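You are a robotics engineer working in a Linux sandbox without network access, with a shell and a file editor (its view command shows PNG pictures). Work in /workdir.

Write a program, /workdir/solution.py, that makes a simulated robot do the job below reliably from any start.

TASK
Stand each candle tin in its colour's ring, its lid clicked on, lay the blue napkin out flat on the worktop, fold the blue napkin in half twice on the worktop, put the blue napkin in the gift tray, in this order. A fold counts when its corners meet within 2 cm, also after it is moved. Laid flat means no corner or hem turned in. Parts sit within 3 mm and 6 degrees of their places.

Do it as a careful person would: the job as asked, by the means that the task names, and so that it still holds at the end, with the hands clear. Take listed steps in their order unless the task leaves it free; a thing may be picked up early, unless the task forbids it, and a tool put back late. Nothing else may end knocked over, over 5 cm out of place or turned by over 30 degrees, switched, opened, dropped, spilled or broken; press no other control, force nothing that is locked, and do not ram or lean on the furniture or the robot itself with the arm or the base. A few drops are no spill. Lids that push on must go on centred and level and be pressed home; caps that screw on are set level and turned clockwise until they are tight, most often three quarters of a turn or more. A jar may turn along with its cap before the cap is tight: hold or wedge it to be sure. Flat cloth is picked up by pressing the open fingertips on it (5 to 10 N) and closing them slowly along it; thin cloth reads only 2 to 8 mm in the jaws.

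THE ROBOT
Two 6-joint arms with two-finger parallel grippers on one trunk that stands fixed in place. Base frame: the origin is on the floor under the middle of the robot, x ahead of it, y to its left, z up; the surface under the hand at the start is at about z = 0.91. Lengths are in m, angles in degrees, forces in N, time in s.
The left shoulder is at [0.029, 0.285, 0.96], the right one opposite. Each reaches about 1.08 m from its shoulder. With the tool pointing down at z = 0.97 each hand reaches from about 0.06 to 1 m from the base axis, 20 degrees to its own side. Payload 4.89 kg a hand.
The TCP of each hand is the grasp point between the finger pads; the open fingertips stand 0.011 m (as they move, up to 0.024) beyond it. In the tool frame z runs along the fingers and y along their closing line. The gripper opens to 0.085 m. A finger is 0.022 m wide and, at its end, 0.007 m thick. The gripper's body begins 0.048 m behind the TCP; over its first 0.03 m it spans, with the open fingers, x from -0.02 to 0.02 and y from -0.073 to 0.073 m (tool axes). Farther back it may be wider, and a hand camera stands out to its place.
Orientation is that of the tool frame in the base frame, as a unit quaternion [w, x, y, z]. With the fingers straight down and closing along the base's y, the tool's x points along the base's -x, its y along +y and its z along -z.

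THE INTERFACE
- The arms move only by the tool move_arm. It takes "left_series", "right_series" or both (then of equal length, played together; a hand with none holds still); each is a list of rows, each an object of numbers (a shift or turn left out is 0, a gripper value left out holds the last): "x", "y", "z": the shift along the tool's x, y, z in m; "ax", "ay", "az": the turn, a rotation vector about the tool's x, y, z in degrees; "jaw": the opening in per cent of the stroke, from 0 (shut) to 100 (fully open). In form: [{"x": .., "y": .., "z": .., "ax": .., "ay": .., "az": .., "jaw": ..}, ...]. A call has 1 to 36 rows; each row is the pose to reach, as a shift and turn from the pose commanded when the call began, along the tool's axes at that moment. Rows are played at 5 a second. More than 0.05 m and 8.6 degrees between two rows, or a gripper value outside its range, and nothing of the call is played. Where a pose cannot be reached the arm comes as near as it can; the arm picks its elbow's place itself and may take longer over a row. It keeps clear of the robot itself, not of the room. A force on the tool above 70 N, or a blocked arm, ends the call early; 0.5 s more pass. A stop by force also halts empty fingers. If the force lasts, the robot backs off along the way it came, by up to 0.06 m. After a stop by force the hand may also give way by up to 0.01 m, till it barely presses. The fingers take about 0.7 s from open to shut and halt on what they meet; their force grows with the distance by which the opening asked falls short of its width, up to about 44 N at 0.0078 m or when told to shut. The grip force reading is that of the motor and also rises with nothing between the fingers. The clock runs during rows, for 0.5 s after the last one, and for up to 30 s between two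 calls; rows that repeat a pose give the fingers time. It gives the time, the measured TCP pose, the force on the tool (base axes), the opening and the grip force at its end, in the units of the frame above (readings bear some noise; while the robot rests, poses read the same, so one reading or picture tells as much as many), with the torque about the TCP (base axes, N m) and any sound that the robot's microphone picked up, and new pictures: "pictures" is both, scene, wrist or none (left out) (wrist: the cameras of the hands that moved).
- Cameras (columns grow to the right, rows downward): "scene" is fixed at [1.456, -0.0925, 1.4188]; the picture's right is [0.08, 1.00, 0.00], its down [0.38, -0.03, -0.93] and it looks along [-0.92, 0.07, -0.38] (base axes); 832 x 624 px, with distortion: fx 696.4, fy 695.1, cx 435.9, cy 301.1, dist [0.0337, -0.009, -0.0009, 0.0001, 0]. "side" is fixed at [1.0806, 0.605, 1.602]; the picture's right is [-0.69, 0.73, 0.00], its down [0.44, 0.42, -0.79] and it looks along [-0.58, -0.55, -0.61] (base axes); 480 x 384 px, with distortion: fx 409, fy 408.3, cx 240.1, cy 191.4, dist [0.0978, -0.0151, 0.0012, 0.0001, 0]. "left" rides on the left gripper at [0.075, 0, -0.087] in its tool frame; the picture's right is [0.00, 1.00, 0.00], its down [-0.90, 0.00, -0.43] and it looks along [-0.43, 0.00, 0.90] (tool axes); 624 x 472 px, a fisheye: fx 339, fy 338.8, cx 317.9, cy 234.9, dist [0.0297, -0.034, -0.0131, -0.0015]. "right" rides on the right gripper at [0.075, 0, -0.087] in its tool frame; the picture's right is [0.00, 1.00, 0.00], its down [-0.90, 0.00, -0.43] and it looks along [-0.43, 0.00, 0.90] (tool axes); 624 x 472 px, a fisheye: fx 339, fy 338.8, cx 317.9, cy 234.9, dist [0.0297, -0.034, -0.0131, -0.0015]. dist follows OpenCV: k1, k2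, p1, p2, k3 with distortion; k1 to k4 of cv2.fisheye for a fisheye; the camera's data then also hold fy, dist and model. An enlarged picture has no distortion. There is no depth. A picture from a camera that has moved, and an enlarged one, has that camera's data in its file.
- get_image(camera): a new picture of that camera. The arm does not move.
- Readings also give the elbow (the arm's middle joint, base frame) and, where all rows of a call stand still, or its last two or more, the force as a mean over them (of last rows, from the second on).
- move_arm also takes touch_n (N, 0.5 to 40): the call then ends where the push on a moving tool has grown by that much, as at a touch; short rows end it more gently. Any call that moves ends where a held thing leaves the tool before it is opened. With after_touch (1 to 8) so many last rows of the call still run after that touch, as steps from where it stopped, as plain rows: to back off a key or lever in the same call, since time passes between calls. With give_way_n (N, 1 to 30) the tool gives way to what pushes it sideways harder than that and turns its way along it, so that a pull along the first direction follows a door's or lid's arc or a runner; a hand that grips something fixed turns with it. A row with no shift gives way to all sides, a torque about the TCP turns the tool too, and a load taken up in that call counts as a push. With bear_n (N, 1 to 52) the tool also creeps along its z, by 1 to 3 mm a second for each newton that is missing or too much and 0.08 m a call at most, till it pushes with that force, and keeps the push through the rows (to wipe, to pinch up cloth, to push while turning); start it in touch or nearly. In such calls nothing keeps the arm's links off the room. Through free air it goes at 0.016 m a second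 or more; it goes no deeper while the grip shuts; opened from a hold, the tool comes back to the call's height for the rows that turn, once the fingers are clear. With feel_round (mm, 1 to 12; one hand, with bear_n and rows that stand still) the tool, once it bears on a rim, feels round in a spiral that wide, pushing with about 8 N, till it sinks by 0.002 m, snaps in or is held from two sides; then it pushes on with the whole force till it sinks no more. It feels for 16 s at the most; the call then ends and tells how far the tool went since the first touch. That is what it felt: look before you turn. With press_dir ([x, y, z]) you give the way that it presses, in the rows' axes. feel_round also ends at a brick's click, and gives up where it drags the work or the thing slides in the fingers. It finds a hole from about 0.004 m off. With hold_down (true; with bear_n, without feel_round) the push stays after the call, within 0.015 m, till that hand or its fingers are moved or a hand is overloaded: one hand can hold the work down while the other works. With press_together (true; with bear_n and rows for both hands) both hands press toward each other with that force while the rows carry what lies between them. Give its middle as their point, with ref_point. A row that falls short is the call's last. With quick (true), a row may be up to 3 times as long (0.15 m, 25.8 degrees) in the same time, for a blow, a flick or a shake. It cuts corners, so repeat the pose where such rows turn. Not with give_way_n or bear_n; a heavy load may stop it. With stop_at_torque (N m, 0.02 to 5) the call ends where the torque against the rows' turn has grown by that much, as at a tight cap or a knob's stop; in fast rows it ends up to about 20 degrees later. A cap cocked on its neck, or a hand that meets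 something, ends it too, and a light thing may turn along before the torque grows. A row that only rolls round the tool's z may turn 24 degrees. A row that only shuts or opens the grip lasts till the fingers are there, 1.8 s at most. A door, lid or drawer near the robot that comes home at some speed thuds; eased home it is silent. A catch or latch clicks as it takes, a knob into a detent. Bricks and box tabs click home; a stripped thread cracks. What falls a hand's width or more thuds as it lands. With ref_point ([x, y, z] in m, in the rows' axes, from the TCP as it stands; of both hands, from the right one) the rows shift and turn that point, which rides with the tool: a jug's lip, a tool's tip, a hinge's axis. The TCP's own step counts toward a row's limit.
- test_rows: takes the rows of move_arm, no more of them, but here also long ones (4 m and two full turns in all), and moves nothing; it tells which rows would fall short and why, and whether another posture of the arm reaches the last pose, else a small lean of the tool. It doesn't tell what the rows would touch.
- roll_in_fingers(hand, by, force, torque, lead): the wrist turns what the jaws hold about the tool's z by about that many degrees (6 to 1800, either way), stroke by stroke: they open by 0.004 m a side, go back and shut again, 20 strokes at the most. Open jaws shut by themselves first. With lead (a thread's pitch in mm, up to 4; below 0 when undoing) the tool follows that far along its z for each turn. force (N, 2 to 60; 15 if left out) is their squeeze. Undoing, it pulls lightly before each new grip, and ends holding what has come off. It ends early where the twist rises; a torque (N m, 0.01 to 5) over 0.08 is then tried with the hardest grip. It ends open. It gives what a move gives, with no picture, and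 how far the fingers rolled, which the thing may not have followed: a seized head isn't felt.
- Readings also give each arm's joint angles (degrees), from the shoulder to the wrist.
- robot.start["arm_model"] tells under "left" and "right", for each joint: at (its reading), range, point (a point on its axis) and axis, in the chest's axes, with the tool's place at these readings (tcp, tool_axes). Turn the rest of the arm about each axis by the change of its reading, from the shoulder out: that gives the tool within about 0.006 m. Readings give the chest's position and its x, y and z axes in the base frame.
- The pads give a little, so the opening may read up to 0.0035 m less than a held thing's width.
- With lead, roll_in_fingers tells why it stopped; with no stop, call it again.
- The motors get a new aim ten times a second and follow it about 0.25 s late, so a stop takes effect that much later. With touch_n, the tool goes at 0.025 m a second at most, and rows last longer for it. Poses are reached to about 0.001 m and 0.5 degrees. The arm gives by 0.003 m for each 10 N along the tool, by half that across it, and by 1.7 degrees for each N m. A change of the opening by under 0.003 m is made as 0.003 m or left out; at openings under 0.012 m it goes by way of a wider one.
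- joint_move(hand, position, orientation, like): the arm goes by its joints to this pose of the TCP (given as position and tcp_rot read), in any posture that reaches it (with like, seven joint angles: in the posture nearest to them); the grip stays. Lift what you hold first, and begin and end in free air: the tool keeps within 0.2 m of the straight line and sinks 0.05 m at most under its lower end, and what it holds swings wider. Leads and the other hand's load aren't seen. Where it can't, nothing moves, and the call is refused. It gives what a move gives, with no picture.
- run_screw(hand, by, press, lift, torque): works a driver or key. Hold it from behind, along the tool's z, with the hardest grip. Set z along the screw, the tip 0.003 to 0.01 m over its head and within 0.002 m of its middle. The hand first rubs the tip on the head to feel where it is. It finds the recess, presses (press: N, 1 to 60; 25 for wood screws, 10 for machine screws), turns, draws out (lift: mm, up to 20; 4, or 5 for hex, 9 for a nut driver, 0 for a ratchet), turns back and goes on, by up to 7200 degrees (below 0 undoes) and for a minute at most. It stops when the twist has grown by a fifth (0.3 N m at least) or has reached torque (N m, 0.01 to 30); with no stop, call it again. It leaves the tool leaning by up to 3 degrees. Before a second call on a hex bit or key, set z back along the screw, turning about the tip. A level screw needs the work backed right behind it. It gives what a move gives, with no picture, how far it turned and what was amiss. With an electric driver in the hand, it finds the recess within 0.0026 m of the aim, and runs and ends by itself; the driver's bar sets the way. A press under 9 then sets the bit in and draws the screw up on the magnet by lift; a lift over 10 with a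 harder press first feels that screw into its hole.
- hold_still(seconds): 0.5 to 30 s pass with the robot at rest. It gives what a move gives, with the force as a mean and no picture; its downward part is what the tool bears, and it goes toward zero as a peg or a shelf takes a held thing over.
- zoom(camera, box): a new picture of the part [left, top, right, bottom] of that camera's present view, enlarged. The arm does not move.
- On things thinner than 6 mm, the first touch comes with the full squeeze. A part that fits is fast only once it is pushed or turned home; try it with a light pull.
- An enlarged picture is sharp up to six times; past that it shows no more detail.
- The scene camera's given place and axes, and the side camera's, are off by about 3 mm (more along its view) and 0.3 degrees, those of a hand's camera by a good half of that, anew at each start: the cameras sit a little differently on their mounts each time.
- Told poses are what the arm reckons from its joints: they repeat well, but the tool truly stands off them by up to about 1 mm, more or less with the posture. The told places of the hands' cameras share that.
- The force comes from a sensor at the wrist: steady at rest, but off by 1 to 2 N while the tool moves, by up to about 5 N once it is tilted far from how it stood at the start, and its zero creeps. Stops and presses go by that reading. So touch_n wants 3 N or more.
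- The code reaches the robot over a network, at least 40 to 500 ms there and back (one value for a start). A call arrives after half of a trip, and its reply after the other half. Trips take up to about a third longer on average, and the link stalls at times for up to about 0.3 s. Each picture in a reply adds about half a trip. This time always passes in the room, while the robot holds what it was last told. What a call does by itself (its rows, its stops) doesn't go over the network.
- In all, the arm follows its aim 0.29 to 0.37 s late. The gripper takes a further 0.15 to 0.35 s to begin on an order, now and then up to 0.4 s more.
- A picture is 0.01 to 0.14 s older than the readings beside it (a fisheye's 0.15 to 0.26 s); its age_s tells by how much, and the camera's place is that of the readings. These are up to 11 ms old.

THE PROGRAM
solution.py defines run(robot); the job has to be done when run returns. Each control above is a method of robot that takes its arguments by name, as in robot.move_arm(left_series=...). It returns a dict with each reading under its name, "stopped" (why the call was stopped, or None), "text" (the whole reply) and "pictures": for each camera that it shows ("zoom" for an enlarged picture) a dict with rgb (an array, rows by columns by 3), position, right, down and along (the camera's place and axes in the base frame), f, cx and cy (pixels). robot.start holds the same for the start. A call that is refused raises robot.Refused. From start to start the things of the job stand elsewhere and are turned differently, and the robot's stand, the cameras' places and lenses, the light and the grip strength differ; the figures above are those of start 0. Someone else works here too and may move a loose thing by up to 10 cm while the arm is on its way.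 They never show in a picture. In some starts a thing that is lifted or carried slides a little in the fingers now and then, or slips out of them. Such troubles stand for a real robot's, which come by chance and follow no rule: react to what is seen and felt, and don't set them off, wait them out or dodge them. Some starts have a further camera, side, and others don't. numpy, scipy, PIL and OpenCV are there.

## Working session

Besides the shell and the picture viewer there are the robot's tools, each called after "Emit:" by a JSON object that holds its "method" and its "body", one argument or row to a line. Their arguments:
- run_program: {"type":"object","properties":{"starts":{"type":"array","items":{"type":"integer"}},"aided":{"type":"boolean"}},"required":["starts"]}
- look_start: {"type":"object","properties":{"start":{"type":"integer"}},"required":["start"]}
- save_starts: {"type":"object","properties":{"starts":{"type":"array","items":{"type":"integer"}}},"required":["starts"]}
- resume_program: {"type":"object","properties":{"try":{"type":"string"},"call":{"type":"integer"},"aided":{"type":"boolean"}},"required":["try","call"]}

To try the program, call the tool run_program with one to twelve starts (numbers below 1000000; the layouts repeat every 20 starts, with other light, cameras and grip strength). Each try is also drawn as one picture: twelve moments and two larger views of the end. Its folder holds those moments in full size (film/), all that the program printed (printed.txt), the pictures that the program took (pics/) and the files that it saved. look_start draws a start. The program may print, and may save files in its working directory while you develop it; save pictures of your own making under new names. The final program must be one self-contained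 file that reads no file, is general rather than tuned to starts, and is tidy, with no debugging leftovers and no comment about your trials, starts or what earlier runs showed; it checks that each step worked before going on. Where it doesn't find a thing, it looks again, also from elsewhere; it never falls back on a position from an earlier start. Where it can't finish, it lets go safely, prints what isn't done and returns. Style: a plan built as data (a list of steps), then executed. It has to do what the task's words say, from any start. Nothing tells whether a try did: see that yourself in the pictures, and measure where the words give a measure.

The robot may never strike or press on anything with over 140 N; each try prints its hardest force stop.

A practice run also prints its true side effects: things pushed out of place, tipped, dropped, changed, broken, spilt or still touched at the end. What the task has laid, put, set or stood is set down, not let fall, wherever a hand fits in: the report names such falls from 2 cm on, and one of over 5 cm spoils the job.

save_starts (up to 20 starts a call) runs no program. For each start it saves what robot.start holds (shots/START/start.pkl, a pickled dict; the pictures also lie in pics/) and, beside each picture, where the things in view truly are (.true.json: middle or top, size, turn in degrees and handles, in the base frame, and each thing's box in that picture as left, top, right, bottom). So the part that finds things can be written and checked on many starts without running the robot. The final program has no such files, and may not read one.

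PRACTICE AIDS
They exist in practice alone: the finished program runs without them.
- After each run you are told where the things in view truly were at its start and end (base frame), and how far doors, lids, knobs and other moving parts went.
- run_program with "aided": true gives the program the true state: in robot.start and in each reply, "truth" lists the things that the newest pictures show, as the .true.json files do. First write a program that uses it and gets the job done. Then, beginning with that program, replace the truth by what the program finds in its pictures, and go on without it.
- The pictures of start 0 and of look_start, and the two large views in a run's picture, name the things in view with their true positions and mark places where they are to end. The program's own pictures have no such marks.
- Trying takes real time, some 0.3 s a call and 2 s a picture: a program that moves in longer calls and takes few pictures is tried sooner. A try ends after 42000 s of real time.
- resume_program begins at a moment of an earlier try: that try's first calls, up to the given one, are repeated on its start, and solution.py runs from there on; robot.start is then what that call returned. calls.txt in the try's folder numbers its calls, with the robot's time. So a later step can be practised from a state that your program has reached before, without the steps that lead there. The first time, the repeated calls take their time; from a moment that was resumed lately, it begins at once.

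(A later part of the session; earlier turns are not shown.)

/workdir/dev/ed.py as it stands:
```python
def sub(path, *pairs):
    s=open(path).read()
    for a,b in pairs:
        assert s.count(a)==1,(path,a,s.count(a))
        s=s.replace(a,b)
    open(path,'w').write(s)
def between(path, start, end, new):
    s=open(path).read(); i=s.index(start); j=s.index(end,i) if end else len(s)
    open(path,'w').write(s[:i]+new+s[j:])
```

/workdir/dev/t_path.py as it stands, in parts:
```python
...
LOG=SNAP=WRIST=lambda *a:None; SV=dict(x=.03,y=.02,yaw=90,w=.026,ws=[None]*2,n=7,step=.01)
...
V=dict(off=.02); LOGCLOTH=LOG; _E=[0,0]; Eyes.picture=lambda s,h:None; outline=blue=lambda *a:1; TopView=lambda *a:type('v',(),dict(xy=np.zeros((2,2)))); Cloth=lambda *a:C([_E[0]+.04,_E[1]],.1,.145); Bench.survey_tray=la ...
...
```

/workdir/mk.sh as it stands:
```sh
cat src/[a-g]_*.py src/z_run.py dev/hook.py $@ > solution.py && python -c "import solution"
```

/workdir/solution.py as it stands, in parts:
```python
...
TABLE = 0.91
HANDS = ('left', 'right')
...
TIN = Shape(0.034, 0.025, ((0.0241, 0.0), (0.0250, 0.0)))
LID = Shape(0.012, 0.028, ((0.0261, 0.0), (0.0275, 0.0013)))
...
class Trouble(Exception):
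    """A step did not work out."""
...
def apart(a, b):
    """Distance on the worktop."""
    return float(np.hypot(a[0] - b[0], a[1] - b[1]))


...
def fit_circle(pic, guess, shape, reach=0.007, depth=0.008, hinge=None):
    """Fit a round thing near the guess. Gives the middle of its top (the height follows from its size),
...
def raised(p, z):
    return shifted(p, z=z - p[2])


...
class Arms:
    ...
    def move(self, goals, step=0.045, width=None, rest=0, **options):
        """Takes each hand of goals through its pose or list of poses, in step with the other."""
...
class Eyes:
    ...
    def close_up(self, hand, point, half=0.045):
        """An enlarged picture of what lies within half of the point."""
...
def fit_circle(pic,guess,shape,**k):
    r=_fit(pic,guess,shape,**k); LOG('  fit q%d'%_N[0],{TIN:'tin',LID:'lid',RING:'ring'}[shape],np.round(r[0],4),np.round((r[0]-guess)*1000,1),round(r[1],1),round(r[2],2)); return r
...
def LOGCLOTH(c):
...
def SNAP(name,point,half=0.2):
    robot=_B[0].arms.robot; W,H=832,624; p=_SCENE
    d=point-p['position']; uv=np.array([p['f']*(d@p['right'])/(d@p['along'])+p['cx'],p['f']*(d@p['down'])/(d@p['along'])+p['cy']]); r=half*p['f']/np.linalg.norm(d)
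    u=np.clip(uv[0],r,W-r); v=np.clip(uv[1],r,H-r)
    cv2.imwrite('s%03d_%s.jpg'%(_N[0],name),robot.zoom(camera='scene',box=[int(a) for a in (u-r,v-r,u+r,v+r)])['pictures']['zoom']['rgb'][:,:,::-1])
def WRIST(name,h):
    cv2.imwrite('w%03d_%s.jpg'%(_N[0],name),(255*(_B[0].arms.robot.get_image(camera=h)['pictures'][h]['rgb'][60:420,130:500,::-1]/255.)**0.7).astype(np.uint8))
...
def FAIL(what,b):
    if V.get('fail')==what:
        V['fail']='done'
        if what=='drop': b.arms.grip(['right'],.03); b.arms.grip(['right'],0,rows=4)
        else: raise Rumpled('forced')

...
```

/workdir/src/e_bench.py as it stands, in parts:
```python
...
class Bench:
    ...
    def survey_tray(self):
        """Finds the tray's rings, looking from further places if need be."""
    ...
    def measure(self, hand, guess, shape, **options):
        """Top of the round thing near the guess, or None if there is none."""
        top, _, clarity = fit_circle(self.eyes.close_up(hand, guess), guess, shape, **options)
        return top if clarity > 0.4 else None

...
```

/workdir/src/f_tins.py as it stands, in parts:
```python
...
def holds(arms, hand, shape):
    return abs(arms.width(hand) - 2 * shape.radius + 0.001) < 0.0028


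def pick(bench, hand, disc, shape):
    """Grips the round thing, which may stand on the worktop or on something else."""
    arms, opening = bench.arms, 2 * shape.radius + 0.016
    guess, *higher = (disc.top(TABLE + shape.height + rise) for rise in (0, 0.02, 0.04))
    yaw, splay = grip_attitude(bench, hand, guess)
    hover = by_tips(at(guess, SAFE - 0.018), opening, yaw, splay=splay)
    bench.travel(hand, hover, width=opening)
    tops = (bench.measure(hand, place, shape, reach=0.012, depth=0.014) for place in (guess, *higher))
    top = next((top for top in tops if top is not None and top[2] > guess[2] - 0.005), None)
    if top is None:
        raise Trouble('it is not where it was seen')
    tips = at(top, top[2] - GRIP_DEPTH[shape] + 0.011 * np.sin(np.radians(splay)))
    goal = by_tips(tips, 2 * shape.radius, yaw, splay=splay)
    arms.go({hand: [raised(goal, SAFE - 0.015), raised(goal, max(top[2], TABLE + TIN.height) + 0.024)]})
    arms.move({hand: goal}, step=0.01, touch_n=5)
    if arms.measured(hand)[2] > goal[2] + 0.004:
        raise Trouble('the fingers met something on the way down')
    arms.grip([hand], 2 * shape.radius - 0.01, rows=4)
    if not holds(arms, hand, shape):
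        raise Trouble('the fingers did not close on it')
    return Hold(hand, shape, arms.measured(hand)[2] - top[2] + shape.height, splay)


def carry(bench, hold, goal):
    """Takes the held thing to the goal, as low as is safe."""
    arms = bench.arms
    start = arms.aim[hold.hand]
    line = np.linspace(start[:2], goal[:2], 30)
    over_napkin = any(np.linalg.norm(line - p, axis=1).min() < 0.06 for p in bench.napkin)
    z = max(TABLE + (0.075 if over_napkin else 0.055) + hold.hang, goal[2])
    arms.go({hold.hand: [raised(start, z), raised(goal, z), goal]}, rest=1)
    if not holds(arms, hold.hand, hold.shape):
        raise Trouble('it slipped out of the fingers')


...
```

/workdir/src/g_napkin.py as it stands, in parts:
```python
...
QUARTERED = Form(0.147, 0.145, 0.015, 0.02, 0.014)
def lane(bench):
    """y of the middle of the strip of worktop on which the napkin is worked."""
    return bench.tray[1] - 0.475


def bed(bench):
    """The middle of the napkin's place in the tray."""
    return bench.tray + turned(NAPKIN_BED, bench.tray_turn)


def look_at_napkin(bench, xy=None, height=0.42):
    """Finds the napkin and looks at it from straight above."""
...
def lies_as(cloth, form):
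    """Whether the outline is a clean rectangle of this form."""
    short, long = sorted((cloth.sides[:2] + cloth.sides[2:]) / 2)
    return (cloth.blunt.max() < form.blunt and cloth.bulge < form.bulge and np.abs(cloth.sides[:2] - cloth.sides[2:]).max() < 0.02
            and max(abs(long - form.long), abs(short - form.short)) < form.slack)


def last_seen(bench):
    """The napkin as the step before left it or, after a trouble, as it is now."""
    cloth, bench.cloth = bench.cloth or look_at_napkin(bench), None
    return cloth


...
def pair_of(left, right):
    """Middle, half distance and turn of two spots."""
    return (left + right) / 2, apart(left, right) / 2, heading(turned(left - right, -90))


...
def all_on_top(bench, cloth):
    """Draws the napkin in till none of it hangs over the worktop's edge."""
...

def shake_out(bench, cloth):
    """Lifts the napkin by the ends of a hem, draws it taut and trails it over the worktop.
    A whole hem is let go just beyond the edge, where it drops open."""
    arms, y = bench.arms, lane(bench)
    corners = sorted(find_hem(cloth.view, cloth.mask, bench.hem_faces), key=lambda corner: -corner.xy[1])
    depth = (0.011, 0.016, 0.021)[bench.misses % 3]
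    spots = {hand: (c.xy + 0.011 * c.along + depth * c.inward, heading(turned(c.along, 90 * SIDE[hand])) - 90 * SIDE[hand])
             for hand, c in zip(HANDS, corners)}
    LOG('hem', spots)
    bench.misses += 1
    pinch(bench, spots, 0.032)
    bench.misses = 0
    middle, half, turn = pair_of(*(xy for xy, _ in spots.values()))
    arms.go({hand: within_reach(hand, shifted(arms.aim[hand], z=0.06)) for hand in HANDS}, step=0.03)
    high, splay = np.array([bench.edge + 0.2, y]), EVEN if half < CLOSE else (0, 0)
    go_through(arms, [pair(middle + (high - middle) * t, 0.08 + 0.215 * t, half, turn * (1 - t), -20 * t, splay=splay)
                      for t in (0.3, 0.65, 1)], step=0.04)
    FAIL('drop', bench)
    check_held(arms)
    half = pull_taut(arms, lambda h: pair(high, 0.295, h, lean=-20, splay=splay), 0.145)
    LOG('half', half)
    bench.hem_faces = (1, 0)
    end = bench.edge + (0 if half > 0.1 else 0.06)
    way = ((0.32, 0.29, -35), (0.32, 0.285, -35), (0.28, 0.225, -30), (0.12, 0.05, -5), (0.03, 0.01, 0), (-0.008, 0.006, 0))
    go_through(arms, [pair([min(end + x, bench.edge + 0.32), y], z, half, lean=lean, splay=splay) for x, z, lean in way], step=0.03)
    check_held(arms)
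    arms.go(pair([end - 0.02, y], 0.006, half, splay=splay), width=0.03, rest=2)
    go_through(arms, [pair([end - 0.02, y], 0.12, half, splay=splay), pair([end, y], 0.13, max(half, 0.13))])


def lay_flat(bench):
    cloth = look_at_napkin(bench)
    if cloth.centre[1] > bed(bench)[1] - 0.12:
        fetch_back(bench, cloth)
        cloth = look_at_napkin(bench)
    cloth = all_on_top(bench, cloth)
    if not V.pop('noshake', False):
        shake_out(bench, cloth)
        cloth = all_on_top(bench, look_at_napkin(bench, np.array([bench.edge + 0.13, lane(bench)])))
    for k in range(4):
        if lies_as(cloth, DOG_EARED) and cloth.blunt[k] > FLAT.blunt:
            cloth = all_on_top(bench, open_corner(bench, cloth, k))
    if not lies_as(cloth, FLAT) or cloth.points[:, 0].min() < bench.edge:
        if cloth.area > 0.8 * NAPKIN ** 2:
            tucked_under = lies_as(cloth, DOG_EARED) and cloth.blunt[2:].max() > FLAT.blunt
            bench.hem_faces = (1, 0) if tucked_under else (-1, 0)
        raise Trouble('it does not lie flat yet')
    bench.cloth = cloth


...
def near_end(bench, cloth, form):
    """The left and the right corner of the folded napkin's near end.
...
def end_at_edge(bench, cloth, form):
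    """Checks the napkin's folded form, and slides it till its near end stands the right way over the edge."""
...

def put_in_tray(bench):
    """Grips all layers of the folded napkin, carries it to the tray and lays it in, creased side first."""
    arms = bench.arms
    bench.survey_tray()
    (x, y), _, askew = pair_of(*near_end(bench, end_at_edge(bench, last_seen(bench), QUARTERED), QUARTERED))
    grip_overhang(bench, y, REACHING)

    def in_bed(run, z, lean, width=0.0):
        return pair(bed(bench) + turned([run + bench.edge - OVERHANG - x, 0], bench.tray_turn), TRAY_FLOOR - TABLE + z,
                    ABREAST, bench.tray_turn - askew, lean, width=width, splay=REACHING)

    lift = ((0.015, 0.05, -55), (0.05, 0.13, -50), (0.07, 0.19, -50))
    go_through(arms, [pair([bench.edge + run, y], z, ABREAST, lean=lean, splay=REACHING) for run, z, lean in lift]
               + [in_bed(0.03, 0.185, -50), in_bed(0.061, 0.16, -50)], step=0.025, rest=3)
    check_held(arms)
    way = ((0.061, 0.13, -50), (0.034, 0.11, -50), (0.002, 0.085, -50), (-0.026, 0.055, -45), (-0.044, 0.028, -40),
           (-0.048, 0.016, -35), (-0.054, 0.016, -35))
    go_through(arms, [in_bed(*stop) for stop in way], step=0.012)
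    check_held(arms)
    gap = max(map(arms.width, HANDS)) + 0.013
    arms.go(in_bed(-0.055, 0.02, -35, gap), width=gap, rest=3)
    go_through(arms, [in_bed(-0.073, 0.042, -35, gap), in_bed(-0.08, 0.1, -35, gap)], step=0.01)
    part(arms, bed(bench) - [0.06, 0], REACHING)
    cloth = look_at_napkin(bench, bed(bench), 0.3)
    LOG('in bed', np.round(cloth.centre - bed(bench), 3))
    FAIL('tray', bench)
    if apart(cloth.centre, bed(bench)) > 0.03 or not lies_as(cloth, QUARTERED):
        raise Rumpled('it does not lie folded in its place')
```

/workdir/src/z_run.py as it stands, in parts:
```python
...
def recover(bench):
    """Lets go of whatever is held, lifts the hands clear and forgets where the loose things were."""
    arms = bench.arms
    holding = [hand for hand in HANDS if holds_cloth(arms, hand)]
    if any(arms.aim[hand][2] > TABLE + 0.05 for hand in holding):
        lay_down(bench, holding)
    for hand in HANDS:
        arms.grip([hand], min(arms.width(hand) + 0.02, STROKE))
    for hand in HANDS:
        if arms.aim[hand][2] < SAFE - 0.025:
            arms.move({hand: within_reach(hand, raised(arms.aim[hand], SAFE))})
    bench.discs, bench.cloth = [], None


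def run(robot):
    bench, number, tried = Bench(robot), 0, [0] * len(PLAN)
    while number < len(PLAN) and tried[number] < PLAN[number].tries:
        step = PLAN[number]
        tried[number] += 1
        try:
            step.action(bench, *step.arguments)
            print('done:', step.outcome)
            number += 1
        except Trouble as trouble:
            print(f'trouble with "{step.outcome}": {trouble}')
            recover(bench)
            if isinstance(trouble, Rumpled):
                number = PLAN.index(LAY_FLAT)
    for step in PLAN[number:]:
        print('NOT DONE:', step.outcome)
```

```bash
cd /workdir && cat > /tmp/ed4.py <<'EOF'
import sys; sys.path.insert(0,'dev')
from ed import *
E='src/e_bench.py'; F='src/f_tins.py'; G='src/g_napkin.py'; Z='src/z_run.py'
sub(F,('''    tops = (bench.measure(hand, place, shape, reach=0.012, depth=0.014) for place in (guess, *higher))
    top = next((top for top in tops if top is not None and top[2] > guess[2] - 0.005), None)
    if top is None:
        raise Trouble('it is not where it was seen')
''','''    top = locate(bench, hand, disc, shape)
'''),
('''    guess, *higher = (disc.top(TABLE + shape.height + rise) for rise in (0, 0.02, 0.04))
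''','''    guess = disc.top(TABLE + shape.height)
'''),
('''def pick(bench, hand, disc, shape):
    """Grips the round thing, which may stand on the worktop or on something else."""
''','''def locate(bench, hand, disc, shape):
    """The top of the round thing under the hand. It may stand on the worktop or, a little aslant, on something else."""
    best, clearest = None, 0.3
    for rise in (0, 0.02, 0.04):
        guess = disc.top(TABLE + shape.height + rise)
        top, _, clarity = fit_circle(bench.eyes.close_up(hand, guess), guess, shape, reach=0.012, depth=0.014)
        if clarity > clearest and top[2] > TABLE + shape.height - 0.005:
            best, clearest = top, clarity
        if clearest > 0.44:
            break
    if best is None:
        raise Trouble('it is not where it was seen')
    return best


def pick(bench, hand, disc, shape):
    """Grips the round thing from above."""
'''))
sub(Z,('''    arms = bench.arms
    holding =''','''    arms = bench.arms
    for hand in HANDS:
        if (holds(arms, hand, TIN) or holds(arms, hand, LID)) and arms.state[hand + '_finger_force'] > 10:
            arms.move({hand: raised(arms.aim[hand], TABLE + 0.02)}, step=0.005, touch_n=4)
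    holding ='''),
('"""Lets go of whatever is held, lifts','"""Puts down whatever is held, lifts'),
("except Trouble as trouble:","except (Trouble, robot.Refused) as trouble:"))
sub(G,('''def put_in_tray(bench):
    """Grips all layers of the folded napkin, carries it to the tray and lays it in, creased side first."""
    arms = bench.arms
    bench.survey_tray()
    (x, y), _, askew = pair_of(*near_end(bench, end_at_edge(bench, last_seen(bench), QUARTERED), QUARTERED))
''','''def lies_in_tray(bench, cloth):
    return apart(cloth.centre, bed(bench)) < 0.03 and lies_as(cloth, QUARTERED)


def put_in_tray(bench):
    """Grips all layers of the folded napkin, carries it to the tray and lays it in, creased side first."""
    arms, cloth = bench.arms, last_seen(bench)
    if lies_in_tray(bench, cloth):
        return
    bench.survey_tray()
    (x, y), _, askew = pair_of(*near_end(bench, end_at_edge(bench, cloth, QUARTERED), QUARTERED))
'''),
('''    cloth = look_at_napkin(bench, bed(bench), 0.3)
    LOG('in bed', np.round(cloth.centre - bed(bench), 3))
    FAIL('tray', bench)
    if apart(cloth.centre, bed(bench)) > 0.03 or not lies_as(cloth, QUARTERED):
''','''    FAIL('tray', bench)
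    if not lies_in_tray(bench, look_at_napkin(bench, bed(bench), 0.3)):
'''),
('''    if not V.pop('noshake', False):
        shake_out(bench, cloth)
        cloth = all_on_top(bench, look_at_napkin(bench, np.array([bench.edge + 0.13, lane(bench)])))
''','''    shake_out(bench, cloth)
    cloth = all_on_top(bench, look_at_napkin(bench, np.array([bench.edge + 0.13, lane(bench)])))
'''),
('''    cloth = all_on_top(bench, cloth)
    shake_out(bench, cloth)
''','''    shake_out(bench, all_on_top(bench, cloth))
'''))
EOF
python3 /tmp/ed4.py && ./mk.sh && cat > mkfinal.sh <<'EOF'
cat src/[a-g]_*.py src/z_run.py | grep -v '^ *\(LOG\|LOGCLOTH\|FAIL\|SNAP\|WRIST\)(' > solution.py && python -c "import solution" && python -m pyflakes solution.py 2>/dev/null; wc -l solution.py
EOF
chmod +x mkfinal.sh; python3 dev/t_path.py 2>&1 | tail -5; ./mk.sh
```

```text
Traceback (most recent call last):
  File "/workdir/dev/t_path.py", line 29, in <module>
    stage="wipe"; [wipe_corner(b,C([b.edge+.166,y],.285,.285),k,True) for k in range(4)]
                   ^^^^^^^^^^^
NameError: name 'wipe_corner' is not defined. Did you mean: 'open_corner'?
```

```bash
cd /workdir && sed -i 's/wipe_corner(b,C(\[b.edge+.166,y\],.285,.285),k,True)/open_corner(b,C([b.edge+.166,y],.285,.285),k)/' dev/t_path.py && python3 dev/t_path.py 2>&1 | tail -12 | cut -c1-220; ./mk.sh
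```

```text
0 257 117 {'shake': 0.762, 'slide': 0.762, 'nudge': 0.75, 'wipe': 0.766, 'f1': 0.806, 'put': 0.742, 'back': 0.801}
2 254 117 {'shake': 0.777, 'slide': 0.777, 'nudge': 0.761, 'wipe': 0.78, 'f1': 0.803, 'put': 0.77, 'back': 0.809}
3 258 117 {'shake': 0.776, 'slide': 0.776, 'nudge': 0.777, 'wipe': 0.805, 'f1': 0.799, 'put': 0.774, 'back': 0.807}
4 258 117 {'shake': 0.786, 'slide': 0.786, 'nudge': 0.779, 'wipe': 0.81, 'f1': 0.809, 'put': 0.768, 'back': 0.806}
5 256 117 {'shake': 0.782, 'slide': 0.782, 'nudge': 0.789, 'wipe': 0.801, 'f1': 0.808, 'put': 0.744, 'back': 0.806}
8 259 117 {'shake': 0.762, 'slide': 0.767, 'nudge': 0.77, 'wipe': 0.805, 'f1': 0.809, 'put': 0.769, 'back': 0.798}
9 256 117 {'shake': 0.783, 'slide': 0.783, 'nudge': 0.769, 'wipe': 0.787, 'f1': 0.806, 'put': 0.742, 'back': 0.807}
11 255 117 {'shake': 0.693, 'slide': 0.693, 'nudge': 0.737, 'wipe': 0.721, 'f1': 0.8, 'put': 0.765, 'back': 0.802}
18 258 117 {'shake': 0.713, 'slide': 0.713, 'nudge': 0.716, 'wipe': 0.728, 'f1': 0.796, 'put': 0.748, 'back': 0.774}
19 255 117 {'shake': 0.785, 'slide': 0.785, 'nudge': 0.78, 'wipe': 0.794, 'f1': 0.807, 'put': 0.775, 'back': 0.805}
```

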